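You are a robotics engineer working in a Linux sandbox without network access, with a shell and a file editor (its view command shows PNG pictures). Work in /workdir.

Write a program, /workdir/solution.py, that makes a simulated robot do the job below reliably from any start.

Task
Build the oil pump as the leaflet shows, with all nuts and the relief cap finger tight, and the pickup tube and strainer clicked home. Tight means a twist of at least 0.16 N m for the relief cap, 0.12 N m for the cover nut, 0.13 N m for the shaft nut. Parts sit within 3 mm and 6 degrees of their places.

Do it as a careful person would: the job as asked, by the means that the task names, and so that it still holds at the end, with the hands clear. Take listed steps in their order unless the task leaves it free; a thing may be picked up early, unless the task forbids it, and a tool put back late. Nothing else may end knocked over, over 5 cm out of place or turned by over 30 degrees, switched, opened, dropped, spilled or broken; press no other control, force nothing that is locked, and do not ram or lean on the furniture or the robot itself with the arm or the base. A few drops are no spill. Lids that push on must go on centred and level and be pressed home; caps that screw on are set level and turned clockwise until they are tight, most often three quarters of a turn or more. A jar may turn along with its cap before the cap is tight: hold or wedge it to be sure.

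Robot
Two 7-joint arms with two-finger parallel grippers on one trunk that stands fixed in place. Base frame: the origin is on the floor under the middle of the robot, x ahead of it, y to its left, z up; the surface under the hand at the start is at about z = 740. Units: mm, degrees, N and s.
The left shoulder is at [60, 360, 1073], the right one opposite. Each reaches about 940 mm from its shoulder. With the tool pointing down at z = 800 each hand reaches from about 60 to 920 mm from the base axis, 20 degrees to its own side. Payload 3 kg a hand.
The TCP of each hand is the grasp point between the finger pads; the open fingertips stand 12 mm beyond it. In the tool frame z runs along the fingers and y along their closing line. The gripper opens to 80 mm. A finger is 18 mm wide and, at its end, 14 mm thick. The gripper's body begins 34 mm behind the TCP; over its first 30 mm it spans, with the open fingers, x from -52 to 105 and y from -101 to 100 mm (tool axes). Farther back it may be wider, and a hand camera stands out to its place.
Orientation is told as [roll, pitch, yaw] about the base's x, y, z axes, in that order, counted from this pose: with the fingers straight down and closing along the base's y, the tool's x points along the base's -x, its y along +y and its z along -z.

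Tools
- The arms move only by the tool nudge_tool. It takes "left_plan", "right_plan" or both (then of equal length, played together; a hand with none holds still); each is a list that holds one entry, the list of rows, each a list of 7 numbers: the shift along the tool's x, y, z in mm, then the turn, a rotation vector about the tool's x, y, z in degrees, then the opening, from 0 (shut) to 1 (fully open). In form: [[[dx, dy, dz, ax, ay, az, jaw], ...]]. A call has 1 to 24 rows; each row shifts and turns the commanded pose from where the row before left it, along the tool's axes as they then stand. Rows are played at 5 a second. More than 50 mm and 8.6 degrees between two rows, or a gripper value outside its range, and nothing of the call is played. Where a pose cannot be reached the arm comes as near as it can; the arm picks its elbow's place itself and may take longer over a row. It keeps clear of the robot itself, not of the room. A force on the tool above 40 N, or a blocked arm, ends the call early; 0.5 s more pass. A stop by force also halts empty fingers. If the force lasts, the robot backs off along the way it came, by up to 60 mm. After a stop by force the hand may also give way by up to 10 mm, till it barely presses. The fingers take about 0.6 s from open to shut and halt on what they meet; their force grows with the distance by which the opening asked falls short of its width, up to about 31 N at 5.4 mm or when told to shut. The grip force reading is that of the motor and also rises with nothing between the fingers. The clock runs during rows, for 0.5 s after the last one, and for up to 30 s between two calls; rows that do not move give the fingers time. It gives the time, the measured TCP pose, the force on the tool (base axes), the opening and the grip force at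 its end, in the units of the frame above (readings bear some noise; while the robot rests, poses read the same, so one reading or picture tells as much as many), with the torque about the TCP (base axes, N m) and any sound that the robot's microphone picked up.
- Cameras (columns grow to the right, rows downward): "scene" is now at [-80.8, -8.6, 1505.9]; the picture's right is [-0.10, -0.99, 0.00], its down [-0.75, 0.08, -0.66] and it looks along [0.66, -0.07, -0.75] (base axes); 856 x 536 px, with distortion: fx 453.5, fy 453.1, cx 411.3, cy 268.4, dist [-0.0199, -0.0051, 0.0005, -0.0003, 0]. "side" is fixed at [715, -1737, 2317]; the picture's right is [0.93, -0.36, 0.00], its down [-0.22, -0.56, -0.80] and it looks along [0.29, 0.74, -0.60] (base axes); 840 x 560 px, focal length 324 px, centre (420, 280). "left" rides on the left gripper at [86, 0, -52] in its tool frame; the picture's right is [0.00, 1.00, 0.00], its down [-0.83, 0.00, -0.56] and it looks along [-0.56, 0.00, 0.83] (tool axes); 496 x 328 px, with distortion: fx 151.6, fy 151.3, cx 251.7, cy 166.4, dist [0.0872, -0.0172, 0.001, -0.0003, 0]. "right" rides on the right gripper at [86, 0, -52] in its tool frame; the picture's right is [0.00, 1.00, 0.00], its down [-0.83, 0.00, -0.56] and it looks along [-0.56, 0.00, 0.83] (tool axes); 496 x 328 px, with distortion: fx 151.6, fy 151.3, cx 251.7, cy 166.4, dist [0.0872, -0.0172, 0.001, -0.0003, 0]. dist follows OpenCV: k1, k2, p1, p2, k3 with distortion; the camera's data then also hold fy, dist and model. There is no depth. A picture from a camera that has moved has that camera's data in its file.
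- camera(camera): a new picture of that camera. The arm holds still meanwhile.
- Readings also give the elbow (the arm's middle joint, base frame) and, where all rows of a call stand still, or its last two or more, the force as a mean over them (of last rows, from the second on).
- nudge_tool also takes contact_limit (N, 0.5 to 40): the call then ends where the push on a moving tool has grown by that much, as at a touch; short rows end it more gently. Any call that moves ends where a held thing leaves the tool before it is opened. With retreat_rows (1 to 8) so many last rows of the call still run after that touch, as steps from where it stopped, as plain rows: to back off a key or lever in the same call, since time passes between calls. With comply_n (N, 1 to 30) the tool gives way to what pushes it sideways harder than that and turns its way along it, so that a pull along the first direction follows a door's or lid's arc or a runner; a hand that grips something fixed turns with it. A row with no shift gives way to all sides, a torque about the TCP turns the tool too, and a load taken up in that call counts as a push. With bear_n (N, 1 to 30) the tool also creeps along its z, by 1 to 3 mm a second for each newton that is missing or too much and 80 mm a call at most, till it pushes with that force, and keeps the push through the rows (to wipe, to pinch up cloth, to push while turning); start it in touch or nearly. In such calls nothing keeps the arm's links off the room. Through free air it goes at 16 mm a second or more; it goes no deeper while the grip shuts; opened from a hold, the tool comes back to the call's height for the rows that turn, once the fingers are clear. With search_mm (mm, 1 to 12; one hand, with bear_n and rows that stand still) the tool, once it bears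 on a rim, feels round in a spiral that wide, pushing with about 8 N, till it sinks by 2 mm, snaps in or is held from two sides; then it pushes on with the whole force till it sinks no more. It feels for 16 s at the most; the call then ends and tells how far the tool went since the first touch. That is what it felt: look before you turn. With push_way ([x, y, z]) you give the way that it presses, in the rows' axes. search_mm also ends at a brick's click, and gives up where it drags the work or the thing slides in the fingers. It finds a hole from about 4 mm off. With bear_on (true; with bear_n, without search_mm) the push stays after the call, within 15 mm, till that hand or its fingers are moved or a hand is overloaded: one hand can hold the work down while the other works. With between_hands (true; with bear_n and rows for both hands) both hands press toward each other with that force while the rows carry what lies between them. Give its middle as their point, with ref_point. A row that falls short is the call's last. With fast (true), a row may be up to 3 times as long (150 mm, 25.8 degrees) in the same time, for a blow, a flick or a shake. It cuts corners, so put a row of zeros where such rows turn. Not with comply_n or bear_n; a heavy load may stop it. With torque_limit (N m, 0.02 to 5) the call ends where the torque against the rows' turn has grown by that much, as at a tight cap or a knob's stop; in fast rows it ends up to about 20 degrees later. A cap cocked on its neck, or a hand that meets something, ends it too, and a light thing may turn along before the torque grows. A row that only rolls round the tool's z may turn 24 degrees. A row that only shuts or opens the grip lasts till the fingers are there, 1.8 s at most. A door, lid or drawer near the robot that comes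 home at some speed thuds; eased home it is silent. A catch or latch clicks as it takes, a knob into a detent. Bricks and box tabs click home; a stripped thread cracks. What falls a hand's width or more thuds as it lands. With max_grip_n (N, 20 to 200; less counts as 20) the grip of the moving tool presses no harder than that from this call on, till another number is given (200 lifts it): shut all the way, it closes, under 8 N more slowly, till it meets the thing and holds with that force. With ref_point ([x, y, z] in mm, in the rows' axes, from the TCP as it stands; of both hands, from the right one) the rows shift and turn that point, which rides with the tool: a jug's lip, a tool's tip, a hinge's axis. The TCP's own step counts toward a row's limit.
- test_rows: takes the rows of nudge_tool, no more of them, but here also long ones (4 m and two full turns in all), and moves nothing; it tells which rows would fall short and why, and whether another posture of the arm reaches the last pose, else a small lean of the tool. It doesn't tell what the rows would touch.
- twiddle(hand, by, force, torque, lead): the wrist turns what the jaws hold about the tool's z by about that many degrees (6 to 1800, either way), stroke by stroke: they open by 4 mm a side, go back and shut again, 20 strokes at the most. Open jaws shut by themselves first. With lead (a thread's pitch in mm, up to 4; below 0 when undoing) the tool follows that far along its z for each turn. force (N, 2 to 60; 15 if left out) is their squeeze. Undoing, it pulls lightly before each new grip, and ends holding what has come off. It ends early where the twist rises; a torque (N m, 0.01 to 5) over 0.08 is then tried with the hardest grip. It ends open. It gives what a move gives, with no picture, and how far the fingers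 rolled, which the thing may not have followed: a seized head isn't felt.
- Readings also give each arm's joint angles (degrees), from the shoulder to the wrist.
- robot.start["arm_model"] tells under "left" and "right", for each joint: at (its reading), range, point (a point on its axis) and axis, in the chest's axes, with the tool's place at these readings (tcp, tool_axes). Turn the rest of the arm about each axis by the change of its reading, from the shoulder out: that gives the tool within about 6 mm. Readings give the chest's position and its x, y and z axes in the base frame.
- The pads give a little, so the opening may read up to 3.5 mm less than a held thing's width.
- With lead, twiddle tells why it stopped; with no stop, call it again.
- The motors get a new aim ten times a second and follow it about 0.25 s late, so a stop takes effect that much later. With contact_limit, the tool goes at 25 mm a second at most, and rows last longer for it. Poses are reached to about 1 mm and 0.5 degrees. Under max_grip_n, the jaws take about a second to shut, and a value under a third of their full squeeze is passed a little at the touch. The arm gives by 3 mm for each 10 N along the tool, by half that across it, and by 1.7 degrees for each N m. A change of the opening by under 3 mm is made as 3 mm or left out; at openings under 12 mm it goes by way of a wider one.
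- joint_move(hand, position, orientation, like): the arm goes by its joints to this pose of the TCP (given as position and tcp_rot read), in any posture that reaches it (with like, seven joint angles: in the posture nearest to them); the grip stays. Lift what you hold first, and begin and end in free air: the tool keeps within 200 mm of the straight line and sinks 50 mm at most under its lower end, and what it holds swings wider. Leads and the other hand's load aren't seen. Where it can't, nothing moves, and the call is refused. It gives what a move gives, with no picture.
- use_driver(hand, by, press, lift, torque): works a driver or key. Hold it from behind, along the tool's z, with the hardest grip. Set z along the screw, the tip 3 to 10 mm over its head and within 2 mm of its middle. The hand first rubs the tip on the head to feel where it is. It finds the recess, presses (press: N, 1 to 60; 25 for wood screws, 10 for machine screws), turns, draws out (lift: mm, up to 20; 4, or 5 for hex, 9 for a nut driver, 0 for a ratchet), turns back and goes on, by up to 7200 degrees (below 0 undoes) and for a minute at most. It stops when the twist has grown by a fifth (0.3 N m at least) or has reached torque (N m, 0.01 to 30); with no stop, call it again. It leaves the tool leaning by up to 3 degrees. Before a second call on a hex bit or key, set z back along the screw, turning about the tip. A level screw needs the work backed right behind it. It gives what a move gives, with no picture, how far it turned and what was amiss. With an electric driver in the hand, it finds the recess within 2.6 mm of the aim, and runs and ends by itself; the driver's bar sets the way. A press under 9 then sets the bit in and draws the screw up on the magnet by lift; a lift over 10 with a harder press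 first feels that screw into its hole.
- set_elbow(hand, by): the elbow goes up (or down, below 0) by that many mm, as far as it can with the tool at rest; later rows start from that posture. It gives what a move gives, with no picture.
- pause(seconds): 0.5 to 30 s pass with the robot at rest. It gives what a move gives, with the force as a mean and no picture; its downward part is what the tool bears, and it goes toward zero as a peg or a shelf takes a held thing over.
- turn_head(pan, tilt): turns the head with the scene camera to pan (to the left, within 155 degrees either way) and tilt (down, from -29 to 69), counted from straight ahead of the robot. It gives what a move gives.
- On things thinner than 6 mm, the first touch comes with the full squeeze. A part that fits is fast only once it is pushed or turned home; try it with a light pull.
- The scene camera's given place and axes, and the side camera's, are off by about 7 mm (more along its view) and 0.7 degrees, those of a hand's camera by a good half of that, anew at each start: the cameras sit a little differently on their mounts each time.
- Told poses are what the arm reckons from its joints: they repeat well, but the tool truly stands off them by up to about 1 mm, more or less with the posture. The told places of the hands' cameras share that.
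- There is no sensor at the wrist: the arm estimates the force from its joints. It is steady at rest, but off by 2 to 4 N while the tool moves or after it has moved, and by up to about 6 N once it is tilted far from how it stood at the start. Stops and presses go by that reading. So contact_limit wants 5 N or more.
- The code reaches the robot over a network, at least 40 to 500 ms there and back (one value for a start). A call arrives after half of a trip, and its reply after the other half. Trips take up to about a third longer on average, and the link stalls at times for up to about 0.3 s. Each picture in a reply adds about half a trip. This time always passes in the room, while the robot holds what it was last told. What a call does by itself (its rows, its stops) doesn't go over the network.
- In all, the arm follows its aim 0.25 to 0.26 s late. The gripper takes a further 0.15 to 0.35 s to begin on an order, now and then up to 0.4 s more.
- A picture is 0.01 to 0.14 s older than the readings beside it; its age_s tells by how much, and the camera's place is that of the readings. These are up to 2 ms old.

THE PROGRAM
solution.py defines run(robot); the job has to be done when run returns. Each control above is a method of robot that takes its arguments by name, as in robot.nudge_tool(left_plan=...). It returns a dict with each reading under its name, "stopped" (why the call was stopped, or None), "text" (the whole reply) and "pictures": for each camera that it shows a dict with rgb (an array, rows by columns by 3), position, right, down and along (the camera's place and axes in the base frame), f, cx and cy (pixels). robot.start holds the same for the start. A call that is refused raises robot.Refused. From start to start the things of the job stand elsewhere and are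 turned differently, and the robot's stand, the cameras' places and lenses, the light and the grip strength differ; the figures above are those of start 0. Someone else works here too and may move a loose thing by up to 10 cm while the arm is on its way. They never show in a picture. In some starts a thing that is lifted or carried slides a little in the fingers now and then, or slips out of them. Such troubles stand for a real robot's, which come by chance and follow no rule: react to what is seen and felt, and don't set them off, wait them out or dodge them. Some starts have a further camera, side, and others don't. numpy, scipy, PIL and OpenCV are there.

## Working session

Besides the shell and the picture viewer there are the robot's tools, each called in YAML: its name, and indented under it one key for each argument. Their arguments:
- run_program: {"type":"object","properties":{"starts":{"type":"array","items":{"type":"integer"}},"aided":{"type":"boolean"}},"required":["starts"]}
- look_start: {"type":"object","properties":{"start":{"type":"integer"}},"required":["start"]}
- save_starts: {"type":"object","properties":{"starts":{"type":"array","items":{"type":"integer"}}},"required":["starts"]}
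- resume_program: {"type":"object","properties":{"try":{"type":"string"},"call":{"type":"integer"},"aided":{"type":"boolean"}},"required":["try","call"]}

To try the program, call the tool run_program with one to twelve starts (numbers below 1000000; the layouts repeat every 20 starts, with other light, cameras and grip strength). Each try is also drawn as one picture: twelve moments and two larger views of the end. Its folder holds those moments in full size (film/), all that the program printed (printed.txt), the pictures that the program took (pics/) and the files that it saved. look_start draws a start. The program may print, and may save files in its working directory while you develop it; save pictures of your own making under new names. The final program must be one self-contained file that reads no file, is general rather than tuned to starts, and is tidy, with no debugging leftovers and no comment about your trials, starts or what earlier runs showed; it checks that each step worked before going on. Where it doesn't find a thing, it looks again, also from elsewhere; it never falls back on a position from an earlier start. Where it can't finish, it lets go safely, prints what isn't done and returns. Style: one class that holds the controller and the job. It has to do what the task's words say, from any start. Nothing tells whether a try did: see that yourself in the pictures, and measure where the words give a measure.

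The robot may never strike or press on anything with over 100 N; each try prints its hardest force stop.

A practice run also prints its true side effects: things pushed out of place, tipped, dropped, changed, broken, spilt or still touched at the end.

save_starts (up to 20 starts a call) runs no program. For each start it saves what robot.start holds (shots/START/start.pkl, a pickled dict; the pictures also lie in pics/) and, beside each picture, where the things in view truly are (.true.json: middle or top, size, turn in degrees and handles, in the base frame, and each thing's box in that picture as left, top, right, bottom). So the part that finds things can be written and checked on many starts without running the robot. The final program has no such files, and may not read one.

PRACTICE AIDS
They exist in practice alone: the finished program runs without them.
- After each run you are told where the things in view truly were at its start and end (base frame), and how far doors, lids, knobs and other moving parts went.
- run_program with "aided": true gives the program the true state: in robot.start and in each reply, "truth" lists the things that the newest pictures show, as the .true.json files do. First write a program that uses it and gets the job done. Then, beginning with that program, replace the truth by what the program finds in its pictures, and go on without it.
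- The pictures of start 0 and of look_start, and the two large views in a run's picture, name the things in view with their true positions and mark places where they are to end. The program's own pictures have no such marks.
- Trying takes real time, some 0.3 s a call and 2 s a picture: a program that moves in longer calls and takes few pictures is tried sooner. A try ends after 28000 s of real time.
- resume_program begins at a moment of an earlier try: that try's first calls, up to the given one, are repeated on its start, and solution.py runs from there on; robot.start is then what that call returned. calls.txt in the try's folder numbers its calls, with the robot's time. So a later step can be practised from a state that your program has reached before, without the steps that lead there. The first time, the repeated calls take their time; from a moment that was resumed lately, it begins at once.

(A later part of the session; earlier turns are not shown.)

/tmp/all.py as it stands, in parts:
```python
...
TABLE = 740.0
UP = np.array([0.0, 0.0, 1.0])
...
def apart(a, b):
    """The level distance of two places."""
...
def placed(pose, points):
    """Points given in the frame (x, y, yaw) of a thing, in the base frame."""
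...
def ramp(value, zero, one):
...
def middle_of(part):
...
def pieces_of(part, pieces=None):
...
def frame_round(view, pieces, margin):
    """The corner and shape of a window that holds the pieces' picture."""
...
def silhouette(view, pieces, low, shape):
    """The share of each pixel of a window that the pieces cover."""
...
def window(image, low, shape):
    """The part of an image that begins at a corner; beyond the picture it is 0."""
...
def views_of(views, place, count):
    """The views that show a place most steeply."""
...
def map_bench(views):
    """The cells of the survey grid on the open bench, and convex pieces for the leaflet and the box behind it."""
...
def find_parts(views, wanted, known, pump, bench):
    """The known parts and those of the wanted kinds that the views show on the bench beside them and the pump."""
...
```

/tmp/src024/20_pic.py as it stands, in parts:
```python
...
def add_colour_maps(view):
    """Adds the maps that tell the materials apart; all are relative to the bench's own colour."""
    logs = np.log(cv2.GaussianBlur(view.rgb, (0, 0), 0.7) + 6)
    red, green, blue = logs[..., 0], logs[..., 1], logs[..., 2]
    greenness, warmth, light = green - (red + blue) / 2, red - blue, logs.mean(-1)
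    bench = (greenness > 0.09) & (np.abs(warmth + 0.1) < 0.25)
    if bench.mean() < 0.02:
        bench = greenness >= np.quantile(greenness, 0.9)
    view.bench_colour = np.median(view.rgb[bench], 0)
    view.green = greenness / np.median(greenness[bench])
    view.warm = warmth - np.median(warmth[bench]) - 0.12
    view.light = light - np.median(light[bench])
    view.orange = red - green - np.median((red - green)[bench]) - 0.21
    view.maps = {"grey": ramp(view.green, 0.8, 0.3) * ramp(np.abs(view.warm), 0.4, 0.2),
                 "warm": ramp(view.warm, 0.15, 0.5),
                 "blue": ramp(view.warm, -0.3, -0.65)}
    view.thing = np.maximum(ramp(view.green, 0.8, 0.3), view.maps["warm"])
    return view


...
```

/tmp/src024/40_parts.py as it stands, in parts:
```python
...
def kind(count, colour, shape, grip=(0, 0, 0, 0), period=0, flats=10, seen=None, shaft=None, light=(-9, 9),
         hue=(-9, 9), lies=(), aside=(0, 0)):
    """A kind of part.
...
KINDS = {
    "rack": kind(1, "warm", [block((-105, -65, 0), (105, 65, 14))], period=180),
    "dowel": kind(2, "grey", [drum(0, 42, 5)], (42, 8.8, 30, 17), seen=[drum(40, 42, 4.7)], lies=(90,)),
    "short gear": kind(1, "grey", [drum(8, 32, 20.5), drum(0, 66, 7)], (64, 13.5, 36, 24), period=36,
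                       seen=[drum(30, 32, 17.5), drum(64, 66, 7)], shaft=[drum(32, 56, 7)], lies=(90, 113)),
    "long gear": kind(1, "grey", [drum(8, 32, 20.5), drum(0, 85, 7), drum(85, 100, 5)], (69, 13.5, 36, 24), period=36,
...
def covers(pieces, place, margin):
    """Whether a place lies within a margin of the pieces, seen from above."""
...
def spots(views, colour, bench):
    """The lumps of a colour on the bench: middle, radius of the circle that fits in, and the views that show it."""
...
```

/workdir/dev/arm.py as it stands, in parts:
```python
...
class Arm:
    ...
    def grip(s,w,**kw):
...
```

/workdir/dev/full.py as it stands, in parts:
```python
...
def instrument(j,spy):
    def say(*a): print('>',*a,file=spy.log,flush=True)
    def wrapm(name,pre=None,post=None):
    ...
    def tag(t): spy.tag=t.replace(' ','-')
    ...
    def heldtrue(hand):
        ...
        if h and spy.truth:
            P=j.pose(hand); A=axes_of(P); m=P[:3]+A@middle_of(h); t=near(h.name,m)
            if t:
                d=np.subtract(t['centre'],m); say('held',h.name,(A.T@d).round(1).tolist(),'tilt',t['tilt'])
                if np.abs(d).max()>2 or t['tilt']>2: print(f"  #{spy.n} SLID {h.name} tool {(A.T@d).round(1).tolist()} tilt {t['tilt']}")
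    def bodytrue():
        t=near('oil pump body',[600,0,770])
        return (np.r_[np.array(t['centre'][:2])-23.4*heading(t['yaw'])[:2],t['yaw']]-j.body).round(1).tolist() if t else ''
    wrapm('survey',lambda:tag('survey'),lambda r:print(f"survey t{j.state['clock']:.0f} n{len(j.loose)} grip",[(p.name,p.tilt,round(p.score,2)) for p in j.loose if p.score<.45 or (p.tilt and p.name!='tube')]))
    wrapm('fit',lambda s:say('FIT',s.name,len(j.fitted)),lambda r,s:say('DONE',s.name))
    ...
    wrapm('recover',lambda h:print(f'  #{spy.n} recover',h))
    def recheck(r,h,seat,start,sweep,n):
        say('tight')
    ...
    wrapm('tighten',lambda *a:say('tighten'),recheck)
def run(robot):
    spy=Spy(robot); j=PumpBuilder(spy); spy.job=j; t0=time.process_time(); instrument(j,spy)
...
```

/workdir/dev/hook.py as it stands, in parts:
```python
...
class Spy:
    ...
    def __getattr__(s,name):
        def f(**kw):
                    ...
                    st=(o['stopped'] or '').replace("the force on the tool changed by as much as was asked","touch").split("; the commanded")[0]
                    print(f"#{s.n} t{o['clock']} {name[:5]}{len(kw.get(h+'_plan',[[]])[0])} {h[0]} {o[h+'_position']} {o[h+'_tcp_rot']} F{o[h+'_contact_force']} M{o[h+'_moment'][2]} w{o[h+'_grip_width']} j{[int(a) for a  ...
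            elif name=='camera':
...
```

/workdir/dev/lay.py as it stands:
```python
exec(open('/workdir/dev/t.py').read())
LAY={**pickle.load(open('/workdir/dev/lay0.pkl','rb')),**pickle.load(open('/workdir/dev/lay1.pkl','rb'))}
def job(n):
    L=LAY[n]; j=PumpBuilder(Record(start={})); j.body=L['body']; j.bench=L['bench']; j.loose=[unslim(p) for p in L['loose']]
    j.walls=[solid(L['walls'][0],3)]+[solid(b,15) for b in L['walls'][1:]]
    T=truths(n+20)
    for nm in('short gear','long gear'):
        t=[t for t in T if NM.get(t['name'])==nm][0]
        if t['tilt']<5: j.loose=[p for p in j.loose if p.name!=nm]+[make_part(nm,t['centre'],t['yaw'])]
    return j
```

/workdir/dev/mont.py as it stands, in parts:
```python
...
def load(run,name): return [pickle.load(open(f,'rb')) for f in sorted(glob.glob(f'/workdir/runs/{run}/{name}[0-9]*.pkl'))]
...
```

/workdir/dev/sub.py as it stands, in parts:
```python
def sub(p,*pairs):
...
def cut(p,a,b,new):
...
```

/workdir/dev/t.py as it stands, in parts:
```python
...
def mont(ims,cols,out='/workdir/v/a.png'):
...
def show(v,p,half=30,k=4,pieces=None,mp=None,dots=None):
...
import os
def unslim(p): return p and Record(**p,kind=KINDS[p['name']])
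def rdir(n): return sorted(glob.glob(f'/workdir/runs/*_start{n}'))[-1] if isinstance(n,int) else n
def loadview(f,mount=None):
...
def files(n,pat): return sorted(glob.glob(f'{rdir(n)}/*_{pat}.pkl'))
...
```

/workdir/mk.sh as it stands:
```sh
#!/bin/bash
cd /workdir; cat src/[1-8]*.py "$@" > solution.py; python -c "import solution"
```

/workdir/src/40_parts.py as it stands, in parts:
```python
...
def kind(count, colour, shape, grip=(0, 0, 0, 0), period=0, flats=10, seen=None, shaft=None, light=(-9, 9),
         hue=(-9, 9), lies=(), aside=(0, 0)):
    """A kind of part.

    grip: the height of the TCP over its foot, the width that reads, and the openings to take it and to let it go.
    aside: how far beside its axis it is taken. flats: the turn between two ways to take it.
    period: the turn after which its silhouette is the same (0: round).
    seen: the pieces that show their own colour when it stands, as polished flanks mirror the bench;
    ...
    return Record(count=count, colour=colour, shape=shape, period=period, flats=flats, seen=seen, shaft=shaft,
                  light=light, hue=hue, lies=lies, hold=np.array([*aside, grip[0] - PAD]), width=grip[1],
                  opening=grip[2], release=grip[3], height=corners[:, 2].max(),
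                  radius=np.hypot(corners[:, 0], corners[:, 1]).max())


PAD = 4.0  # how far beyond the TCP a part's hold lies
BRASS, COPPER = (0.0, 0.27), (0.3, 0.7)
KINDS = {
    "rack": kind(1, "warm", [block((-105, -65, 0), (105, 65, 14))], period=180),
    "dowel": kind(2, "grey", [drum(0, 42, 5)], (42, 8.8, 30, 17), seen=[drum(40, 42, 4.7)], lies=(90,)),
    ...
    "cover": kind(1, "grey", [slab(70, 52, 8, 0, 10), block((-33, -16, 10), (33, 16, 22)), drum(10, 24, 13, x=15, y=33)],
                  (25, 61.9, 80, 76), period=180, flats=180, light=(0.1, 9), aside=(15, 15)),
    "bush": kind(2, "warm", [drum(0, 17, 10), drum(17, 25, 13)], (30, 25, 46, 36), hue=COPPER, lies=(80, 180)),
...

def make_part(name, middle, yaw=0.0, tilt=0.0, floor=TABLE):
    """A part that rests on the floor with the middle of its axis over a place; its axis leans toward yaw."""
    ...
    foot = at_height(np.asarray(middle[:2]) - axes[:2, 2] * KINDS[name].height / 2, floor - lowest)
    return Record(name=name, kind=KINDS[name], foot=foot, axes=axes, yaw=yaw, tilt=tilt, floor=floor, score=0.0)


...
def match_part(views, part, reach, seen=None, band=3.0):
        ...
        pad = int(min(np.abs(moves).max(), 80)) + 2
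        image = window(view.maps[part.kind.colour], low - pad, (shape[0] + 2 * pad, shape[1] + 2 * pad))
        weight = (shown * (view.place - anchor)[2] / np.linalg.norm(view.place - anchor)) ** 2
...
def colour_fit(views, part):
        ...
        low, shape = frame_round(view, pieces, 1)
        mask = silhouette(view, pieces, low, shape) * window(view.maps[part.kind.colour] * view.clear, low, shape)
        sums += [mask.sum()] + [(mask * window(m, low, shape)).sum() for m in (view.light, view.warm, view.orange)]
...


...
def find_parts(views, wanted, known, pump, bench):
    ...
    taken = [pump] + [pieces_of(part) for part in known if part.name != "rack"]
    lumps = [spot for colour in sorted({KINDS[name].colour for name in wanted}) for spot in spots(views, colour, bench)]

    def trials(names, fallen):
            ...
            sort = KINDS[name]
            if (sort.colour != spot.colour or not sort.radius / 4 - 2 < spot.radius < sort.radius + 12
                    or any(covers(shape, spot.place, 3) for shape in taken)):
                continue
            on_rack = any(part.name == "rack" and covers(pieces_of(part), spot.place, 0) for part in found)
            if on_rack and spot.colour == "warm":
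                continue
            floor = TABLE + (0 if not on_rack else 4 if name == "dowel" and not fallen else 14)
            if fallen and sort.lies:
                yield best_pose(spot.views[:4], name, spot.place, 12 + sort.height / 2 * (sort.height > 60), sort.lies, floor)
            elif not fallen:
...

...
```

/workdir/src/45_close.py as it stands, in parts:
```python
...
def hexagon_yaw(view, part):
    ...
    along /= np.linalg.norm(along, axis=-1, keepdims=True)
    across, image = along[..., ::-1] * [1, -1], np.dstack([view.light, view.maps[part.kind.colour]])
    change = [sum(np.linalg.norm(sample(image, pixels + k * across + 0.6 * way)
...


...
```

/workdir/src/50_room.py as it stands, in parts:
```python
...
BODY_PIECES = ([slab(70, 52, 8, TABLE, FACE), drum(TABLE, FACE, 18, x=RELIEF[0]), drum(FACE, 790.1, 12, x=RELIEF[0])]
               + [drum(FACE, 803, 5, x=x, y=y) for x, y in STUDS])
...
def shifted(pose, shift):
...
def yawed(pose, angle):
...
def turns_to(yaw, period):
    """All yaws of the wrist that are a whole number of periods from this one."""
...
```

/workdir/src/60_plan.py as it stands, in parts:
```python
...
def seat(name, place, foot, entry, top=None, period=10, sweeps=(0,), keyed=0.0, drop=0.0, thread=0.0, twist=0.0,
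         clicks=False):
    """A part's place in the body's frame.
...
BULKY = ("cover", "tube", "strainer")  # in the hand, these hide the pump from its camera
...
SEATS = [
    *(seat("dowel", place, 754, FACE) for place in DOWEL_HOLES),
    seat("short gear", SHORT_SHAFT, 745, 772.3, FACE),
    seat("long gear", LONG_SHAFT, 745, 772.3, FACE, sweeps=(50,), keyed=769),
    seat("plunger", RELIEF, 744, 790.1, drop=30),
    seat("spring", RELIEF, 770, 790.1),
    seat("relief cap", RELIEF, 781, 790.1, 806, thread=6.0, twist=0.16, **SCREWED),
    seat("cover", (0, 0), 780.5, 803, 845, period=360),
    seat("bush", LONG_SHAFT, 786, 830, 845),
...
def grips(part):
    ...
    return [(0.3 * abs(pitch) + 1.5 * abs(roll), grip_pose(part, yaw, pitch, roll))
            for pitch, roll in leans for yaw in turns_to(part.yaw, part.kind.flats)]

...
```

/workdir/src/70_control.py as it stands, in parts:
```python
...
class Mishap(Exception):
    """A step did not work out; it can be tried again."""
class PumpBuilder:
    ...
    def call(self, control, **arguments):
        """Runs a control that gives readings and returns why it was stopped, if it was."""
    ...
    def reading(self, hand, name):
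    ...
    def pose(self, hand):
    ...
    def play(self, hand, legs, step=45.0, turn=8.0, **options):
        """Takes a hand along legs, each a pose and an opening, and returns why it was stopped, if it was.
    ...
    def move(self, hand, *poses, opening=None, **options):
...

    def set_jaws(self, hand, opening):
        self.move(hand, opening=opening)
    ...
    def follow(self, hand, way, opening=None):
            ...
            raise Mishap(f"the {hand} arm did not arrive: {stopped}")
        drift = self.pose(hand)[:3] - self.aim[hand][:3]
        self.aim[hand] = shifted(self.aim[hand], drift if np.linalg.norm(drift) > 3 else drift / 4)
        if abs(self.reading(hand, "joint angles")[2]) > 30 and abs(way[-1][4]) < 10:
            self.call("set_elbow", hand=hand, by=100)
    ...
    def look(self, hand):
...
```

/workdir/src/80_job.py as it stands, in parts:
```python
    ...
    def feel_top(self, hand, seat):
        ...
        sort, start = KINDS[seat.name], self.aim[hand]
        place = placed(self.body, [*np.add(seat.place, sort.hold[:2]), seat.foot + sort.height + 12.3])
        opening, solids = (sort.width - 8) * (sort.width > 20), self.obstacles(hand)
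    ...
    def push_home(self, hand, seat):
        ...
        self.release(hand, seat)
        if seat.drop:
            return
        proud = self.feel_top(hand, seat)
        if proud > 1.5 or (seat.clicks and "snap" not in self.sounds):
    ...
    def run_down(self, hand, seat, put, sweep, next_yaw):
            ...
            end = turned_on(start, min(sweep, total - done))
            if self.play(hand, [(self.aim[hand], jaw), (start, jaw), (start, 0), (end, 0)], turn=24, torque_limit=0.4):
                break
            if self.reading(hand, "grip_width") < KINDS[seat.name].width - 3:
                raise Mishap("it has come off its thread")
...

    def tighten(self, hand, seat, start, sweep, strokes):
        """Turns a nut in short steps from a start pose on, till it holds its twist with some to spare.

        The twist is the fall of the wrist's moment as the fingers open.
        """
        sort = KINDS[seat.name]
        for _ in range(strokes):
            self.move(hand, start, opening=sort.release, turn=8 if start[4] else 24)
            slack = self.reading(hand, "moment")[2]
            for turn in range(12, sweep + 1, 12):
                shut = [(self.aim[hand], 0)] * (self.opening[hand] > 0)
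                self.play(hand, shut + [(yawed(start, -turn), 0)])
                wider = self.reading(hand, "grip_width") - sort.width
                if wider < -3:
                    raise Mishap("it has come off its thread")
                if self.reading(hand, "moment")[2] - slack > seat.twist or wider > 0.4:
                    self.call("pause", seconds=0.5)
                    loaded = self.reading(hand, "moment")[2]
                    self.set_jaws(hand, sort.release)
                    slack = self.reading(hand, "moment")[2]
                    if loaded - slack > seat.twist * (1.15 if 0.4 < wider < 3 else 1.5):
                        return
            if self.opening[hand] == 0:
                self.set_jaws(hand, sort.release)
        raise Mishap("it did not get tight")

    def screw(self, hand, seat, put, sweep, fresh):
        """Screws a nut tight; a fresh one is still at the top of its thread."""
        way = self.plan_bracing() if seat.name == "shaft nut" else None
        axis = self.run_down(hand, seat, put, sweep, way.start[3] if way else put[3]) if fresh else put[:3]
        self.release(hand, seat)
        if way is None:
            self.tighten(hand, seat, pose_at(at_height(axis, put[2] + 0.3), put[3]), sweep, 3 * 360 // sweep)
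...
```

resume_program:
  try: "runs/025_start66"
  call: 313
  aided: true

```text
start 66: the program ran to its end; ended at 1006 s after 169 calls; force stops 0; side effects: none; picture: runs/026_start66/film.png
truly, at the start (base frame, mm): oil pump body middle [614.0, -53.0, 772.0], turned -89.0 degrees; dowel middle [630.0, 322.0, 765.0], turned -96.0 degrees; dowel middle [624.0, 272.0, 765.0], turned -96.0 degrees; long-shaft gear middle [518.0, 166.0, 790.0], turned 126.0 degrees; short-shaft gear middle [738.0, -55.0, 773.0], turned -16.0 degrees; relief plunger middle [758.0, 133.0, 753.0], turned -24.0 degrees; relief spring middle [507.0, -126.0, 758.0], turned -81.0 degrees; pump cover middle [673.0, -298.0, 752.0], turned -178.0 degrees; flanged bush middle [467.0, 244.0, 752.0], turned 125.0 degrees; flanged bush middle [549.0, 78.0, 752.0], turned -138.0 degrees; drive gear middle [758.0, -163.0, 750.0], turned -63.0 degrees; relief cap middle [857.0, 294.0, 755.0], turned 128.0 degrees; cover nut middle [469.0, 28.0, 745.0], turned -40.0 degrees; cover nut middle [443.0, -22.0, 745.0], turned -133.0 degrees; cover nut middle [645.0, -469.0, 745.0], turned -164.0 degrees; cover nut middle [464.0, -182.0, 745.0], turned 132.0 degrees
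truly, at the end (base frame, mm): oil pump body middle [614.0, -54.0, 772.0], turned -89.0 degrees; dowel middle [606.0, -85.0, 775.0], turned -95.0 degrees; dowel middle [613.0, 24.0, 775.0], turned -65.0 degrees; long-shaft gear middle [613.0, -13.0, 795.0], turned 110.0 degrees; short-shaft gear middle [614.0, -48.0, 778.0], turned -16.0 degrees; relief plunger middle [615.0, -128.0, 757.0], turned -43.0 degrees; relief spring middle [616.0, -127.0, 788.0], turned -70.0 degrees; pump cover middle [614.0, -30.0, 792.0], turned -89.0 degrees; flanged bush middle [613.0, -13.0, 799.0], turned 127.0 degrees; flanged bush middle [614.0, -48.0, 799.0], turned 173.0 degrees; drive gear middle [758.0, -163.0, 750.0], turned -63.0 degrees; relief cap middle [615.0, -128.0, 796.0], turned 71.0 degrees; cover nut middle [469.0, 28.0, 745.0], turned -40.0 degrees; cover nut middle [443.0, -22.0, 745.0], turned -133.0 degrees; cover nut middle [645.0, -469.0, 745.0], turned -164.0 degrees; cover nut middle [654.0, -87.0, 796.0], turned 153.0 degrees
[ 6.537e+02 -8.680e+01  8.063e+02  1.407e+02 -1.000e-01  3.000e-01] nut0.0 z797.0 0.0
12 15.5 25.1 -0.17 d-0.03 nut12.0 z796.0 nut12.0 z796.0
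24 15.5 25.0 -0.09 d-0.04 nut24.0 z796.0 nut24.0 z796.0
36 15.5 25.3 -0.11 d0.00 nut36.0 z796.0 nut36.0 z796.0
48 15.5 25.3 -0.13 d-0.02 nut48.0 z796.0 nut48.0 z796.0
60 15.5 25.2 -0.11 d0.04 nut60.0 z796.0 nut60.0 z796.0
12 15.5 24.2 0.00 d0.03 nut73.0 z796.0 nut73.0 z796.0
24 15.5 24.5 -0.06 d-0.04 nut84.0 z796.0 nut84.0 z796.0
36 15.5 24.8 -0.10 d0.04 nut96.0 z796.0 nut96.0 z796.0
48 15.5 25.0 -0.05 d0.00 nut108.0 z796.0 nut108.0 z796.0
60 15.5 24.9 0.00 d0.03 nut120.0 z796.0 nut120.0 z796.0
6 15.5 25.0 -0.09 d-0.04 nut126.0 z796.0 nut126.0 z796.0
12 15.5 25.2 -0.07 d-0.04 nut132.0 z796.0 nut132.0 z796.0
18 15.5 24.5 -0.04 d0.02 nut138.0 z796.0 nut138.0 z796.0
24 15.5 25.7 -0.06 d0.01 nut144.0 z796.0 nut144.0 z796.0
30 15.5 25.1 -0.01 d0.01 nut150.0 z796.0 nut150.0 z796.0
36 15.5 24.9 0.02 d-0.03 nut156.0 z796.0 nut156.0 z796.0
42 15.5 24.9 0.01 d0.05 nut162.0 z796.0 nut162.0 z796.0
48 15.5 25.0 -0.05 d0.02 nut168.0 z796.0 nut168.0 z796.0
54 15.5 24.9 -0.08 d-0.02 nut174.0 z796.0 nut174.0 z796.0
60 15.5 24.7 -0.07 d0.05 nut180.0 z796.0 nut180.0 z796.0
6 15.5 25.0 0.06 d0.07 nut186.0 z796.0 nut186.0 z796.0
12 15.5 24.9 0.09 d0.11 nut191.0 z796.0 nut191.0 z796.0
18 15.5 25.4 0.17 d0.23 nut196.0 z796.0 nut196.0 z796.0
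24 16.2 25.0 0.11 d0.15 nut196.0 z796.0 nut196.0 z796.0
30 16.8 25.1 0.07 d0.17 nut196.0 z796.0 nut196.0 z796.0
36 17.5 25.3 0.05 d0.12 nut197.0 z796.0 nut197.0 z796.0
slow 15.5 17.5 nut197.0 z796.0
8 15.5 17.5 nut197.0 z796.0
12 15.5 17.5 nut197.0 z796.0
24 15.5 17.8 nut197.0 z796.0
24 15.5 17.8 nut197.0 z796.0
24 15.5 17.8 nut197.0 z796.0
[-0.1, 1.3, -0.2]
right_mean force: [-0.41, 1.43, 0.54]
right_moment: [-0.34, -0.06, -0.12]
right_grip_width: 25.4
right_grasp_force: 0.0
right_joint angles: [20.3, 39.5, 4.6, 102.6, -4.9, 38.3, -55.9]
right_elbow: [306.0, -262.1, 1265.1]
chest position: [-0.2, -0.1, 1073.0]
chest axes: [[1.0, 0.0, 0.0], [0.0, 1.0, 0.0], [0.0, 0.0, 1.0]]
head pan, tilt: [-3.9, 46.9]
fingers rolled: 40.0
strokes: 2 nut198.0 z796.0
```

```bash
cd /workdir; cat > dev/y1.py <<'E'
exec(open('/workdir/dev/t.py').read())
v=loadview('/workdir/runs/025_start61/0220_nadir_cover.pkl'); ims=[show(v,np.array([645,-407,760.]),half=120,k=2)]
best=[]
for f in files('/workdir/runs/025_start71','search')[:14]:
    v=loadview(f); p=np.array([589,129,767.]); best.append((apart(v.place,p),f))
for d,f in sorted(best)[:2]:
    v=loadview(f); print(f,d,[t for t in v.d['truth'] if 'plunger' in t['name']]); ims.append(show(v,np.array([589,129,767.]),half=60,k=4))
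ims.append(show(v,np.array([589,129,767.]),half=60,k=4,mp=ramp(v.warm,0,2)));ims.append(show(v,np.array([589,129,767.]),half=60,k=4,mp=ramp(v.orange/np.maximum(v.warm,.2),-.3,1)));ims.append(show(v,np.array([589,129,767.]),half=60,k=4,mp=ramp(v.green,-1,2)))
mont(ims,3)
E
python dev/y1.py
```

```text
/workdir/runs/025_start71/0174_search.pkl 55.93002678791691 [{'name': 'relief plunger', 'centre': [589.0, 129.0, 767.0], 'size': [16.0, 16.0, 26.0], 'yaw': 70.0, 'tilt': 0, 'foot_top_z': [754.0, 780.0]}]
/workdir/runs/025_start71/0186_search.pkl 96.08587885313842 [{'name': 'relief plunger', 'centre': [589.0, 129.0, 767.0], 'size': [16.0, 16.0, 26.0], 'yaw': 70.0, 'tilt': 0, 'foot_top_z': [754.0, 780.0]}]
```

View /workdir/v/a.png

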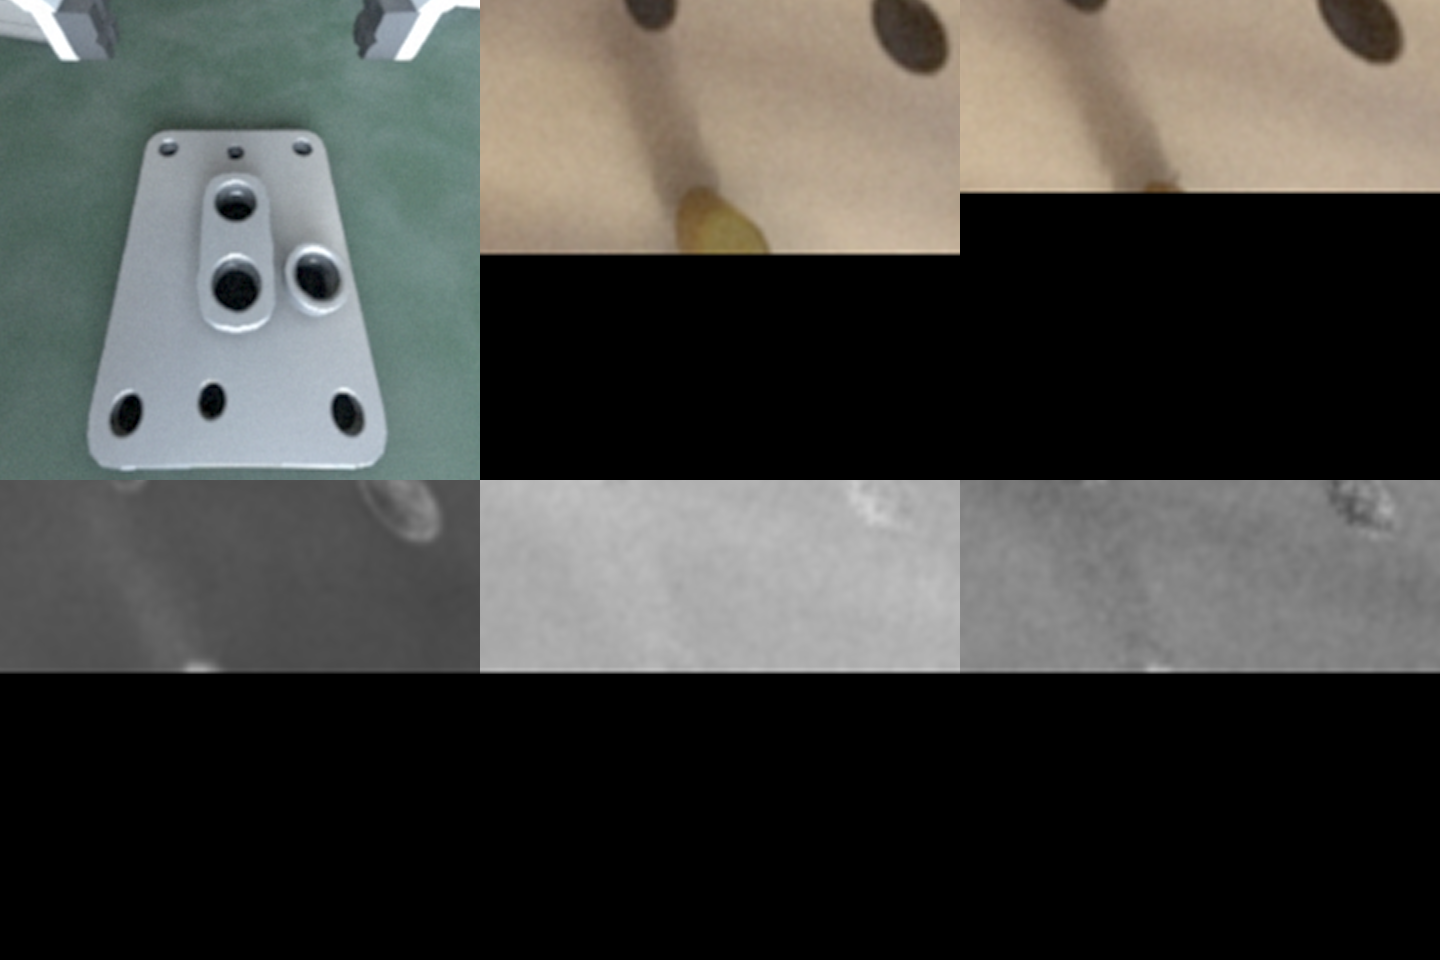

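```bash
cd /workdir; cat > dev/y2.py <<'E'
exec(open('/workdir/dev/t.py').read())
for r in sorted(glob.glob('/workdir/runs/02[345]_start*')):
    fs=files(r,'survey'); later=[f for f in sorted(glob.glob(r+'/[0-9]*.pkl')) if 'survey' not in f]
    if not fs or not later: continue
    loose=[unslim(p) for p in pickle.load(open(later[0],'rb'))['loose']]; vs=[v for v in (loadview(f) for f in fs) if v.hand!='scene']; o=[]
    for nm in ('rack','plunger','bush','shaft nut','tube'):
        p=[p for p in loose if p.name==nm]
        if not p: continue
        p=p[0]; vals=[]
        for v in views_of(vs,middle_of(p),3):
            low,sh=frame_round(v,pieces_of(p),1); m=silhouette(v,pieces_of(p),low,sh)*window(v.clear,low,sh); m=cv2.erode(m,np.ones((3,3)))>.9; vals+=list(window(v.warm,low,sh)[m])
        if vals: o.append(f"{nm[:5]} "+'/'.join('%.2f'%q for q in np.quantile(vals,(.5,.9,.98) if nm=='rack' else (.15,.5,.85))))
    print(r[-2:],*o)
E
python dev/y2.py
```

```text
40 rack 0.41/0.45/0.51 plung 0.59/0.96/1.12 bush 0.56/0.85/1.07 shaft 0.51/0.83/1.18 tube 0.10/0.50/0.69
41 plung 0.57/0.81/0.97 bush 0.29/0.87/1.06 shaft 0.49/0.88/1.28 tube 0.42/0.60/0.71
45 rack 0.42/0.48/0.54 plung 0.68/0.91/1.00 bush 0.61/0.78/1.16 shaft 0.41/0.87/1.22 tube 0.33/0.51/0.69
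46 rack 0.42/0.48/0.58 plung 0.66/0.89/1.04 bush -0.10/0.71/1.01 shaft -0.05/0.76/1.00 tube 0.38/0.60/0.69
47 rack 0.44/0.49/0.56 plung 0.62/0.85/0.97 bush 0.33/0.85/1.09 shaft 0.51/0.88/1.24 tube 0.36/0.63/0.79
49 rack 0.43/0.48/0.52 plung 0.66/0.78/0.90 bush -0.11/0.73/0.98 shaft 0.31/0.86/1.09 tube 0.36/0.59/0.69
50 rack 0.42/0.48/0.54 plung 0.69/0.93/1.08 bush 0.55/0.84/1.08 shaft 0.66/0.89/1.12 tube 0.40/0.50/0.64
51 rack 0.43/0.48/0.55 plung -0.07/0.70/0.99 bush 0.04/0.78/1.04 shaft 0.24/0.67/1.08 tube 0.42/0.55/0.65
60 rack 0.40/0.44/0.49 plung 0.04/0.87/1.12 bush 0.61/0.88/1.14 shaft 0.69/0.98/1.33 tube 0.30/0.58/0.72
64 rack 0.43/0.49/0.57 plung 0.08/0.82/1.06 bush 0.55/0.89/1.08 shaft 0.47/0.86/1.16 tube 0.43/0.60/0.70
67 rack 0.40/0.46/0.57 plung 0.23/0.84/0.97 bush 0.24/0.85/1.07 shaft 0.37/0.76/1.18
61 rack 0.40/0.51/0.61 plung 0.65/0.85/1.03 bush 0.64/0.89/1.06 shaft 0.58/0.91/1.25 tube 0.43/0.61/0.73
66 rack 0.39/0.45/0.53 plung 0.64/0.83/0.97 bush 0.36/0.87/1.05 shaft 0.38/0.86/1.03 tube 0.46/0.62/0.74
71 rack 0.42/0.47/0.54 plung -0.08/0.50/0.96 bush 0.35/0.86/1.06 shaft 0.57/0.88/1.19 tube 0.43/0.54/0.63
83 rack 0.41/0.45/0.53 plung 0.60/0.82/0.95 bush 0.54/0.79/1.16 shaft 0.73/0.91/1.18 tube 0.18/0.52/0.70
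```

```bash
cd /workdir; cp -r src /tmp/src025; cat dev/sub.py; cat > /tmp/e.py <<'E'
exec(open('/workdir/dev/sub.py').read())
sub('src/20_pic.py','''                 "warm": ramp(view.warm, 0.15, 0.5),
''','''                 "warm": ramp(view.warm, 0.15, 0.5),
                 "warmer than wood": ramp(view.warm, 0.5, 0.72),
''')
sub('src/40_parts.py',
'''         hue=(-9, 9), lies=(), aside=(0, 0)):''','''         hue=(-9, 9), lies=(), across=0, crown=None):''',
'''    aside: how far beside its axis it is taken. flats: the turn between two ways to take it.
''','''    across: the turn of the hand that takes it. flats: the turn between two ways to take it.
    crown: the height at which fingertips that are set on it come to rest.
''',
'''                  light=light, hue=hue, lies=lies, hold=np.array([*aside, grip[0] - PAD]), width=grip[1],
                  opening=grip[2], release=grip[3], height=corners[:, 2].max(),
                  radius=np.hypot(corners[:, 0], corners[:, 1]).max())''',
'''                  light=light, hue=hue, lies=lies, across=across, hold=(grip[0] - PAD) * UP, width=grip[1],
                  opening=grip[2], release=grip[3], height=corners[:, 2].max(), crown=crown or corners[:, 2].max(),
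                  radius=np.hypot(corners[:, 0], corners[:, 1]).max())''',
'''(25, 61.9, 80, 76), period=180, flats=180, light=(0.1, 9), aside=(15, 15)),''',
'''(25, 65.5, 80, 80), period=180, flats=180, light=(0.1, 9), across=90, crown=22),''',
'''def make_part(name,''','''def colour_on(name, floor):
    """The map in which a kind of part stands out from the bench or, higher up, from the wooden rack."""
    return "warmer than wood" if KINDS[name].colour == "warm" and floor > TABLE else KINDS[name].colour


def make_part(name,''',
'''    return Record(name=name, kind=KINDS[name], foot=foot, axes=axes, yaw=yaw, tilt=tilt, floor=floor, score=0.0)''',
'''    return Record(name=name, kind=KINDS[name], colour=colour_on(name, floor), foot=foot, axes=axes, yaw=yaw, tilt=tilt,
                  floor=floor, score=0.0)''',
'window(view.maps[part.kind.colour], low - pad','window(view.maps[part.colour], low - pad',
'window(view.maps[part.kind.colour] * view.clear','window(view.maps[part.colour] * view.clear',
'''    lumps = [spot for colour in sorted({KINDS[name].colour for name in wanted}) for spot in spots(views, colour, bench)]
''','''    colours = {colour_on(name, floor) for name in wanted for floor in (TABLE, TABLE + RACK)}
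    lumps = [spot for colour in sorted(colours) for spot in spots(views, colour, bench)]
''',
'''            if (sort.colour != spot.colour or not sort.radius / 4 - 2 < spot.radius < sort.radius + 12
                    or any(covers(shape, spot.place, 3) for shape in taken)):
                continue
            on_rack = any(part.name == "rack" and covers(pieces_of(part), spot.place, 0) for part in found)
            if on_rack and spot.colour == "warm":
                continue
            floor = TABLE + (0 if not on_rack else 4 if name == "dowel" and not fallen else 14)
''','''            on_rack = any(part.name == "rack" and covers(pieces_of(part), spot.place, 0) for part in found)
            floor = TABLE + on_rack * (RACK - 10 * (name == "dowel" and not fallen))
            if (colour_on(name, floor) != spot.colour or not sort.radius / 4 - 2 < spot.radius < sort.radius + 12
                    or any(covers(shape, spot.place, 3) for shape in taken)):
                continue
''',
'''PAD = 4.0  #''','''RACK = 14.0  # the height of the wooden rack, in whose holes the dowels stand
PAD = 4.0  #''',
'(105, 65, 14))]','(105, 65, RACK))]')
sub('src/45_close.py','view.maps[part.kind.colour]','view.maps[part.colour]')
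sub('src/60_plan.py','turns_to(part.yaw, part.kind.flats)','turns_to(part.yaw + part.kind.across, part.kind.flats)',
'seat("cover", (0, 0), 780.5, 803, 845, period=360),','seat("cover", (0, 0), 780.5, 803, 845, period=360, drop=8),')
sub('src/70_control.py','''    def set_jaws(self''','''    def trim(self, hand, share):
        """Takes a share of the gap between a free hand and its aim for a drift of the commanded pose."""
        self.aim[hand] = shifted(self.aim[hand], share * (self.pose(hand) - self.aim[hand])[:3])

    def set_jaws(self''')
sub('src/75_find.py','''        drift = self.pose(hand)[:3] - self.aim[hand][:3]
        self.aim[hand] = shifted(self.aim[hand], drift if np.linalg.norm(drift) > 3 else drift / 4)
''','') if 'drift' in open('/workdir/src/75_find.py').read() else sub('src/70_control.py','''        drift = self.pose(hand)[:3] - self.aim[hand][:3]
        self.aim[hand] = shifted(self.aim[hand], drift if np.linalg.norm(drift) > 3 else drift / 4)
''','''        self.trim(hand, 1.0 if np.linalg.norm((self.pose(hand) - self.aim[hand])[:3]) > 3 else 0.25)
''')
sub('src/80_job.py',
'''[*np.add(seat.place, sort.hold[:2]), seat.foot + sort.height + 12.3])''','''[*seat.place, seat.foot + sort.crown + 12.3])''',
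'''        if seat.drop:
            return
''','''        if seat.drop > KINDS[seat.name].height:
            return
''',
'''            if self.play(hand, [(self.aim[hand], jaw), (start, jaw), (start, 0), (end, 0)], turn=24, torque_limit=0.4):
                break
''','''            if self.play(hand, [(self.aim[hand], jaw), (start, jaw), (start, 0), (end, 0)], 1, 24, torque_limit=0.4):
                break
            self.trim(hand, 0.3 * UP)
''')
cut('src/80_job.py','    def tighten(','    def screw(','''    def tighten(self, hand, seat, start, sweep, strokes):
        """Turns a nut in short steps from a start pose on, till it is tight.

        It is tight once it has twice held its twist with some to spare, or its corners force the fingers apart.
        The twist is the fall of the wrist's moment as the fingers open.
        """
        sort, narrowest, firm = KINDS[seat.name], np.inf, 0
        for _ in range(strokes):
            self.move(hand, start, opening=sort.release, **({} if start[4] else {"step": 1, "turn": 24}))
            self.trim(hand, 0.7 * UP)
            slack = self.reading(hand, "moment")[2]
            for turn in range(12, sweep + 1, 12):
                shut = [(self.aim[hand], 0)] * (self.opening[hand] > 0)
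                self.play(hand, shut + [(yawed(start, -turn), 0)])
                wider = self.reading(hand, "grip_width") - sort.width
                if wider < -3:
                    raise Mishap("it has come off its thread")
                narrowest = min(narrowest, wider)
                forced = narrowest < 0.8 and narrowest + 0.45 < wider < sort.width / 6
                if firm or forced or self.reading(hand, "moment")[2] - slack > seat.twist:
                    self.call("pause", seconds=0.5)
                    loaded = self.reading(hand, "moment")[2]
                    self.set_jaws(hand, sort.release)
                    slack = self.reading(hand, "moment")[2]
                    firm = firm + 1 if loaded - slack > 1.4 * seat.twist else 0
                    if firm == 2 or (forced and loaded - slack > 0.7 * seat.twist):
                        return
            if self.opening[hand] == 0:
                self.set_jaws(hand, sort.release)
        raise Mishap("it did not get tight")

''')
E
python /tmp/e.py && ./mk.sh && grep -n "hold\[" src/*.py
```

```text
def sub(p,*pairs):
    p='/workdir/src/'+p; s=open(p).read()
    for a,b in zip(pairs[::2],pairs[1::2]):
        assert s.count(a)==1,(p,a,s.count(a)); s=s.replace(a,b)
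    open(p,'w').write(s)
def cut(p,a,b,new):
    p='/workdir/src/'+p; s=open(p).read(); i=s.index(a); k=s.index(b,i+1) if b else len(s)
    open(p,'w').write(s[:i]+new+s[k:])Traceback (most recent call last):
  File "/tmp/e.py", line 2, in <module>
    sub('src/20_pic.py','''                 "warm": ramp(view.warm, 0.15, 0.5),
    ~~~^^^^^^^^^^^^^^^^^^^^^^^^^^^^^^^^^^^^^^^^^^^^^^^^^^^^^^^^^^^^^^^^^^^^^^^^
    ''','''                 "warm": ramp(view.warm, 0.15, 0.5),
    ^^^^^^^^^^^^^^^^^^^^^^^^^^^^^^^^^^^^^^^^^^^^^^^^^^^^^^^^^^^
                     "warmer than wood": ramp(view.warm, 0.5, 0.72),
                     ^^^^^^^^^^^^^^^^^^^^^^^^^^^^^^^^^^^^^^^^^^^^^^^
    ''')
    ^^^^
  File "<string>", line 2, in sub
FileNotFoundError: [Errno 2] No such file or directory: '/workdir/src/src/20_pic.py'
```

```bash
cd /workdir; sed -i "s#'src/\([0-9]\)#'\1#g" /tmp/e.py; python /tmp/e.py && ./mk.sh && grep -n "hold\[\|trim" src/*.py
python - <<'E'
s=open('/workdir/dev/full.py').read()
i=s.index("    def recheck("); k=s.index("def run(robot)")
s=s[:i]+'''    wrapm('tighten',lambda *a:say('tighten'),lambda *a:say('tight'))
    def inhand(h,seat,*a):
        if seat.name in BULKY: tag('held_'+seat.name); j.look(h); heldtrue(h)
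    wrapm('insert',inhand)
'''+s[k:]
s=s.replace("n{len(j.loose)} grip\"","n{len(j.loose)}\"")
open('/workdir/dev/full.py','w').write(s)
s=open('/workdir/dev/hook.py').read()
s=s.replace("w{o[h+'_grip_width']} j","w{o[h+'_grip_width']} g{o[h+'_grasp_force']:.0f} j")
open('/workdir/dev/hook.py','w').write(s)
s=open('/workdir/dev/t.py').read()
s=s.replace("def unslim(p): return p and Record(**p,kind=KINDS[p['name']])","def unslim(p): return p and Record(**{'colour':KINDS[p['name']].colour,**p},kind=KINDS[p['name']])")
open('/workdir/dev/t.py','w').write(s)
E
cat > dev/y3.py <<'E'
exec(open('/workdir/dev/t.py').read())
r='/workdir/runs/025_start71'; fs=files(r,'search'); print([os.path.basename(f)[:4] for f in fs[:32]])
sv=[v for v in map(loadview,files(r,'survey')) if v.hand!='scene']; bench=map_bench(sv[:12]+sv[-12:])[0]
for grp in (fs[:4],fs[4:28]):
    vs=[loadview(f) for f in grp]; d=vs[0].d; loose=[unslim(p) for p in d['loose']]
    pump=[placed(d['body'],p) for p in BODY_PIECES+[p for s in SEATS[:d['nfit']] for p in s.pieces]]
    t=time.time(); o=find_parts(vs,['plunger'],loose,pump,bench); print([(p.name,middle_of(p),p.tilt,p.score) for p in o[len(loose):]],time.time()-t)
E
python dev/y3.py; cat dev/r3.py | head -30
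```

```text
src/50_room.py:164:    tips = part.floor + 1.5 if part.tilt else part.foot[2] + part.kind.hold[2] + PAD - 12
src/70_control.py:70:    def trim(self, hand, share):
src/70_control.py:116:        self.trim(hand, 1.0 if np.linalg.norm((self.pose(hand) - self.aim[hand])[:3]) > 3 else 0.25)
src/80_job.py:255:            self.trim(hand, 0.3 * UP)
src/80_job.py:269:            self.trim(hand, 0.7 * UP)
['0108', '0110', '0113', '0115', '0168', '0170', '0172', '0174', '0176', '0178', '0180', '0182', '0184', '0186', '0188', '0190', '0192', '0194', '0196', '0198', '0202', '0204', '0206', '0208', '0210', '0213', '0215', '0217', '0219', '0221', '0224', '0227']
[] 0.9776918888092041
[('plunger', array([588.27, 129.1 , 767.  ]), 0, np.float64(0.6846654326627869))] 3.312141180038452
exec(open('/workdir/dev/lay.py').read())
I=lambda a:np.rint(a).astype(int).tolist()
for n in range(int(sys.argv[1]),20,2):
    j=job(n); o=[]; t0=time.time(); j.search=lambda n:None
    for s in SEATS:
        try:
          for k in range(4):
            part,pl=j.choose(s); j.forget(part)
            if not pl.direct or pl.cost>9 or np.abs(pl.pick[4:]).max()>0: o.append(f'{"" if pl.direct else "RELAY "}{s.name} {pl.hand[0]} c{pl.cost:.1f} {I(pl.pick)}->{I(pl.put[3:] if pl.direct else pl.put)}')
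            if pl.direct: break
            j.loose.append(make_part(s.name,middle_of(pl.goal),pl.goal.yaw if pl.goal.period==360 else part.yaw+pl.put[3]-pl.pick[3],pl.goal.tilt))
          if s.name=='shaft nut':
            w=j.plan_bracing(); o.append(f'brace {w.holder[0]} {I(w.brace[3])} {I(w.start[3])} c{w.cost:.1f}')
        except Mishap as m: o.append(f'{s.name.upper()} {m}')
        j.fitted.append(s)
    print(n,round(time.time()-t0),' | '.join(o),flush=True)
```

```bash
cd /workdir; nproc; (python dev/r3.py 0 > /tmp/r3a.txt 2>&1 & python dev/r3.py 1 > /tmp/r3b.txt 2>&1; wait); sort -n /tmp/r3a.txt /tmp/r3b.txt | sed -E 's/\| tube [^|]*//; s/, /,/g' | cut -c1-330
```

```text
2
                                ~~~~~~~~~~~~^^^^^^^^^^^^^^^^^^
                                ~~~~~~~~~~~~^^^^^^^^^^^^^^^^^^
                      ~~~~~~~~~^^^^^^
                      ~~~~~~~~~^^^^^^
                    ~~~~~~~~~~^^^^^^^^^^^^^^^^^^
                    ~~~~~~~~~~^^^^^^^^^^^^^^^^^^
    j=job(n); o=[]; t0=time.time(); j.search=lambda n:None
    j=job(n); o=[]; t0=time.time(); j.search=lambda n:None
    place,(roll,pitch,yaw) = self.reading(hand,"position"),self.reading(hand,"tcp_rot")
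    place,(roll,pitch,yaw) = self.reading(hand,"position"),self.reading(hand,"tcp_rot")
    return np.array(self.state[f"{hand}_{name}"],float)
    return np.array(self.state[f"{hand}_{name}"],float)
    self.aim = {hand: self.pose(hand) for hand in HANDS}
    self.aim = {hand: self.pose(hand) for hand in HANDS}
  File "/tmp/all.py",line 1006,in __init__
  File "/tmp/all.py",line 1006,in __init__
  File "/tmp/all.py",line 1023,in reading
  File "/tmp/all.py",line 1023,in reading
  File "/tmp/all.py",line 1026,in pose
  File "/tmp/all.py",line 1026,in pose
  File "/workdir/dev/r3.py",line 4,in <module>
  File "/workdir/dev/r3.py",line 4,in <module>
  File "<string>",line 4,in job
  File "<string>",line 4,in job
KeyError: 'left_position'
KeyError: 'left_position'
Traceback (most recent call last):
Traceback (most recent call last):
```

```bash
cd /workdir; cat dev/lay.py
```

```text
exec(open('/workdir/dev/t.py').read())
LAY={**pickle.load(open('/workdir/dev/lay0.pkl','rb')),**pickle.load(open('/workdir/dev/lay1.pkl','rb'))}
def job(n):
    L=LAY[n]; j=PumpBuilder(Record(start={})); j.body=L['body']; j.bench=L['bench']; j.loose=[unslim(p) for p in L['loose']]
    j.walls=[solid(L['walls'][0],3)]+[solid(b,15) for b in L['walls'][1:]]
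    T=truths(n+20)
    for nm in('short gear','long gear'):
        t=[t for t in T if NM.get(t['name'])==nm][0]
        if t['tilt']<5: j.loose=[p for p in j.loose if p.name!=nm]+[make_part(nm,t['centre'],t['yaw'])]
    return j
```

```bash
cd /workdir; sed -i "s/j=PumpBuilder(Record(start={}))/j=PumpBuilder(Record(start=pickle.load(open(glob.glob('\/workdir\/runs\/020_start20\/start.pkl')[0],'rb'))))/" dev/lay.py; (python dev/r3.py 0 > /tmp/r3a.txt 2>&1 & python dev/r3.py 1 > /tmp/r3b.txt 2>&1; wait); sort -n /tmp/r3a.txt /tmp/r3b.txt | sed -E 's/\| tube [^|]*//; s/, /,/g' | cut -c1-330
```

```text
            ~~~~~~~~^^^
    part,pl=j.choose(s); j.forget(part)
    self.search()
    ~~~~~~~~~~~^^
  File "/tmp/all.py",line 1304,in choose
  File "/workdir/dev/r3.py",line 8,in <module>
0 15 brace r 90 -60 c1.7 
Traceback (most recent call last):
TypeError: <lambda>() missing 1 required positional argument: 'n'
1 20 RELAY short gear l c4.3 [696,60,755,-188,15,0]->[427,310,766,0,38,0] | RELAY short gear r c3.1 [420,310,763,180,45,0]->[448,308,803,40,-45,0] | brace l -90 120 c1.7 
2 17 brace l -90 120 c2.2 
3 14 brace l -90 120 c1.7 
4 14 brace r 90 -60 c2.1 
5 14 brace r 90 -60 c1.7 
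6 17 RELAY relief cap l c3.4 [856,295,764,-74,-8,0]->[480,161,764,-70,-8,0] | RELAY shaft nut l c3.7 [520,-75,758,0,-8,0]->[479,-140,758,-20,-8,0] | brace l -90 120 c1.8 
7 16 brace l -80 130 c2.7 
8 22 RELAY cover nut l c3.3 [306,-104,758,0,-8,0]->[360,71,758,-90,-8,0] | brace l -90 120 c1.7 | RELAY tube r c0.4 [659,-121,771,-18,0,0]->[575,35,771,135,0,0] 
9 19 plunger l c7.7 [854,304,773,-50,-16,0]->[-114,-16,0] | brace l -90 120 c1.7 
10 19 brace l -90 120 c2.3 | RELAY tube l c8.0 [914,178,775,-154,19,25]->[476,-50,775,0,20,0] 
11 24 RELAY spring l c1.4 [768,151,778,-50,0,0]->[450,220,778,-60,0,0] | brace r 70 -80 c4.5 | RELAY tube l c1.1 [732,67,771,8,5,0]->[475,-80,771,-180,5,0] 
12 18 brace l -90 120 c2.2 
13 19 RELAY cover nut r c3.8 [709,-38,758,180,-8,0]->[480,159,758,100,-8,0] | brace l -90 120 c2.2 
14 17 RELAY shaft nut r c6.5 [525,-189,759,60,-16,0]->[449,-231,759,60,-16,0] | brace l -90 120 c2.2 | RELAY tube l c2.1 [767,83,771,-155,20,0]->[656,-20,771,0,20,0] 
15 17 brace l -90 120 c2.2 
16 25 RELAY dowel l c0.0 [642,284,786,-90,0,0]->[570,40,782,-90,0,0] | brace r 100 -50 c3.7 
17 23 short gear l c3.4 [855,188,805,-33,-8,0]->[-109,-8,0] | spring r c3.9 [801,-42,779,40,-8,0]->[111,-8,0] | brace r 90 -60 c1.7 
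18 30 RELAY long gear l c0.7 [784,100,809,-20,0,0]->[480,100,809,-80,0,0] | RELAY cover r c0.1 [725,-424,765,20,0,0]->[480,-110,765,45,0,0] | bush l c7.7 [850,214,771,-40,-8,0]->[-9,-8,0] | RELAY bush l c3.5 [795,26,771,0,-8,0]->[510,41,771,-80,-8,0] | brace r 90 -60 c2.6 | RELAY tube r c6.6 [653,-57,771,-12,0,0]->[445,-50,771,0
```

```bash
cd /workdir; ./mk.sh dev/hook.py dev/full.py
```

```text
(no output)
```

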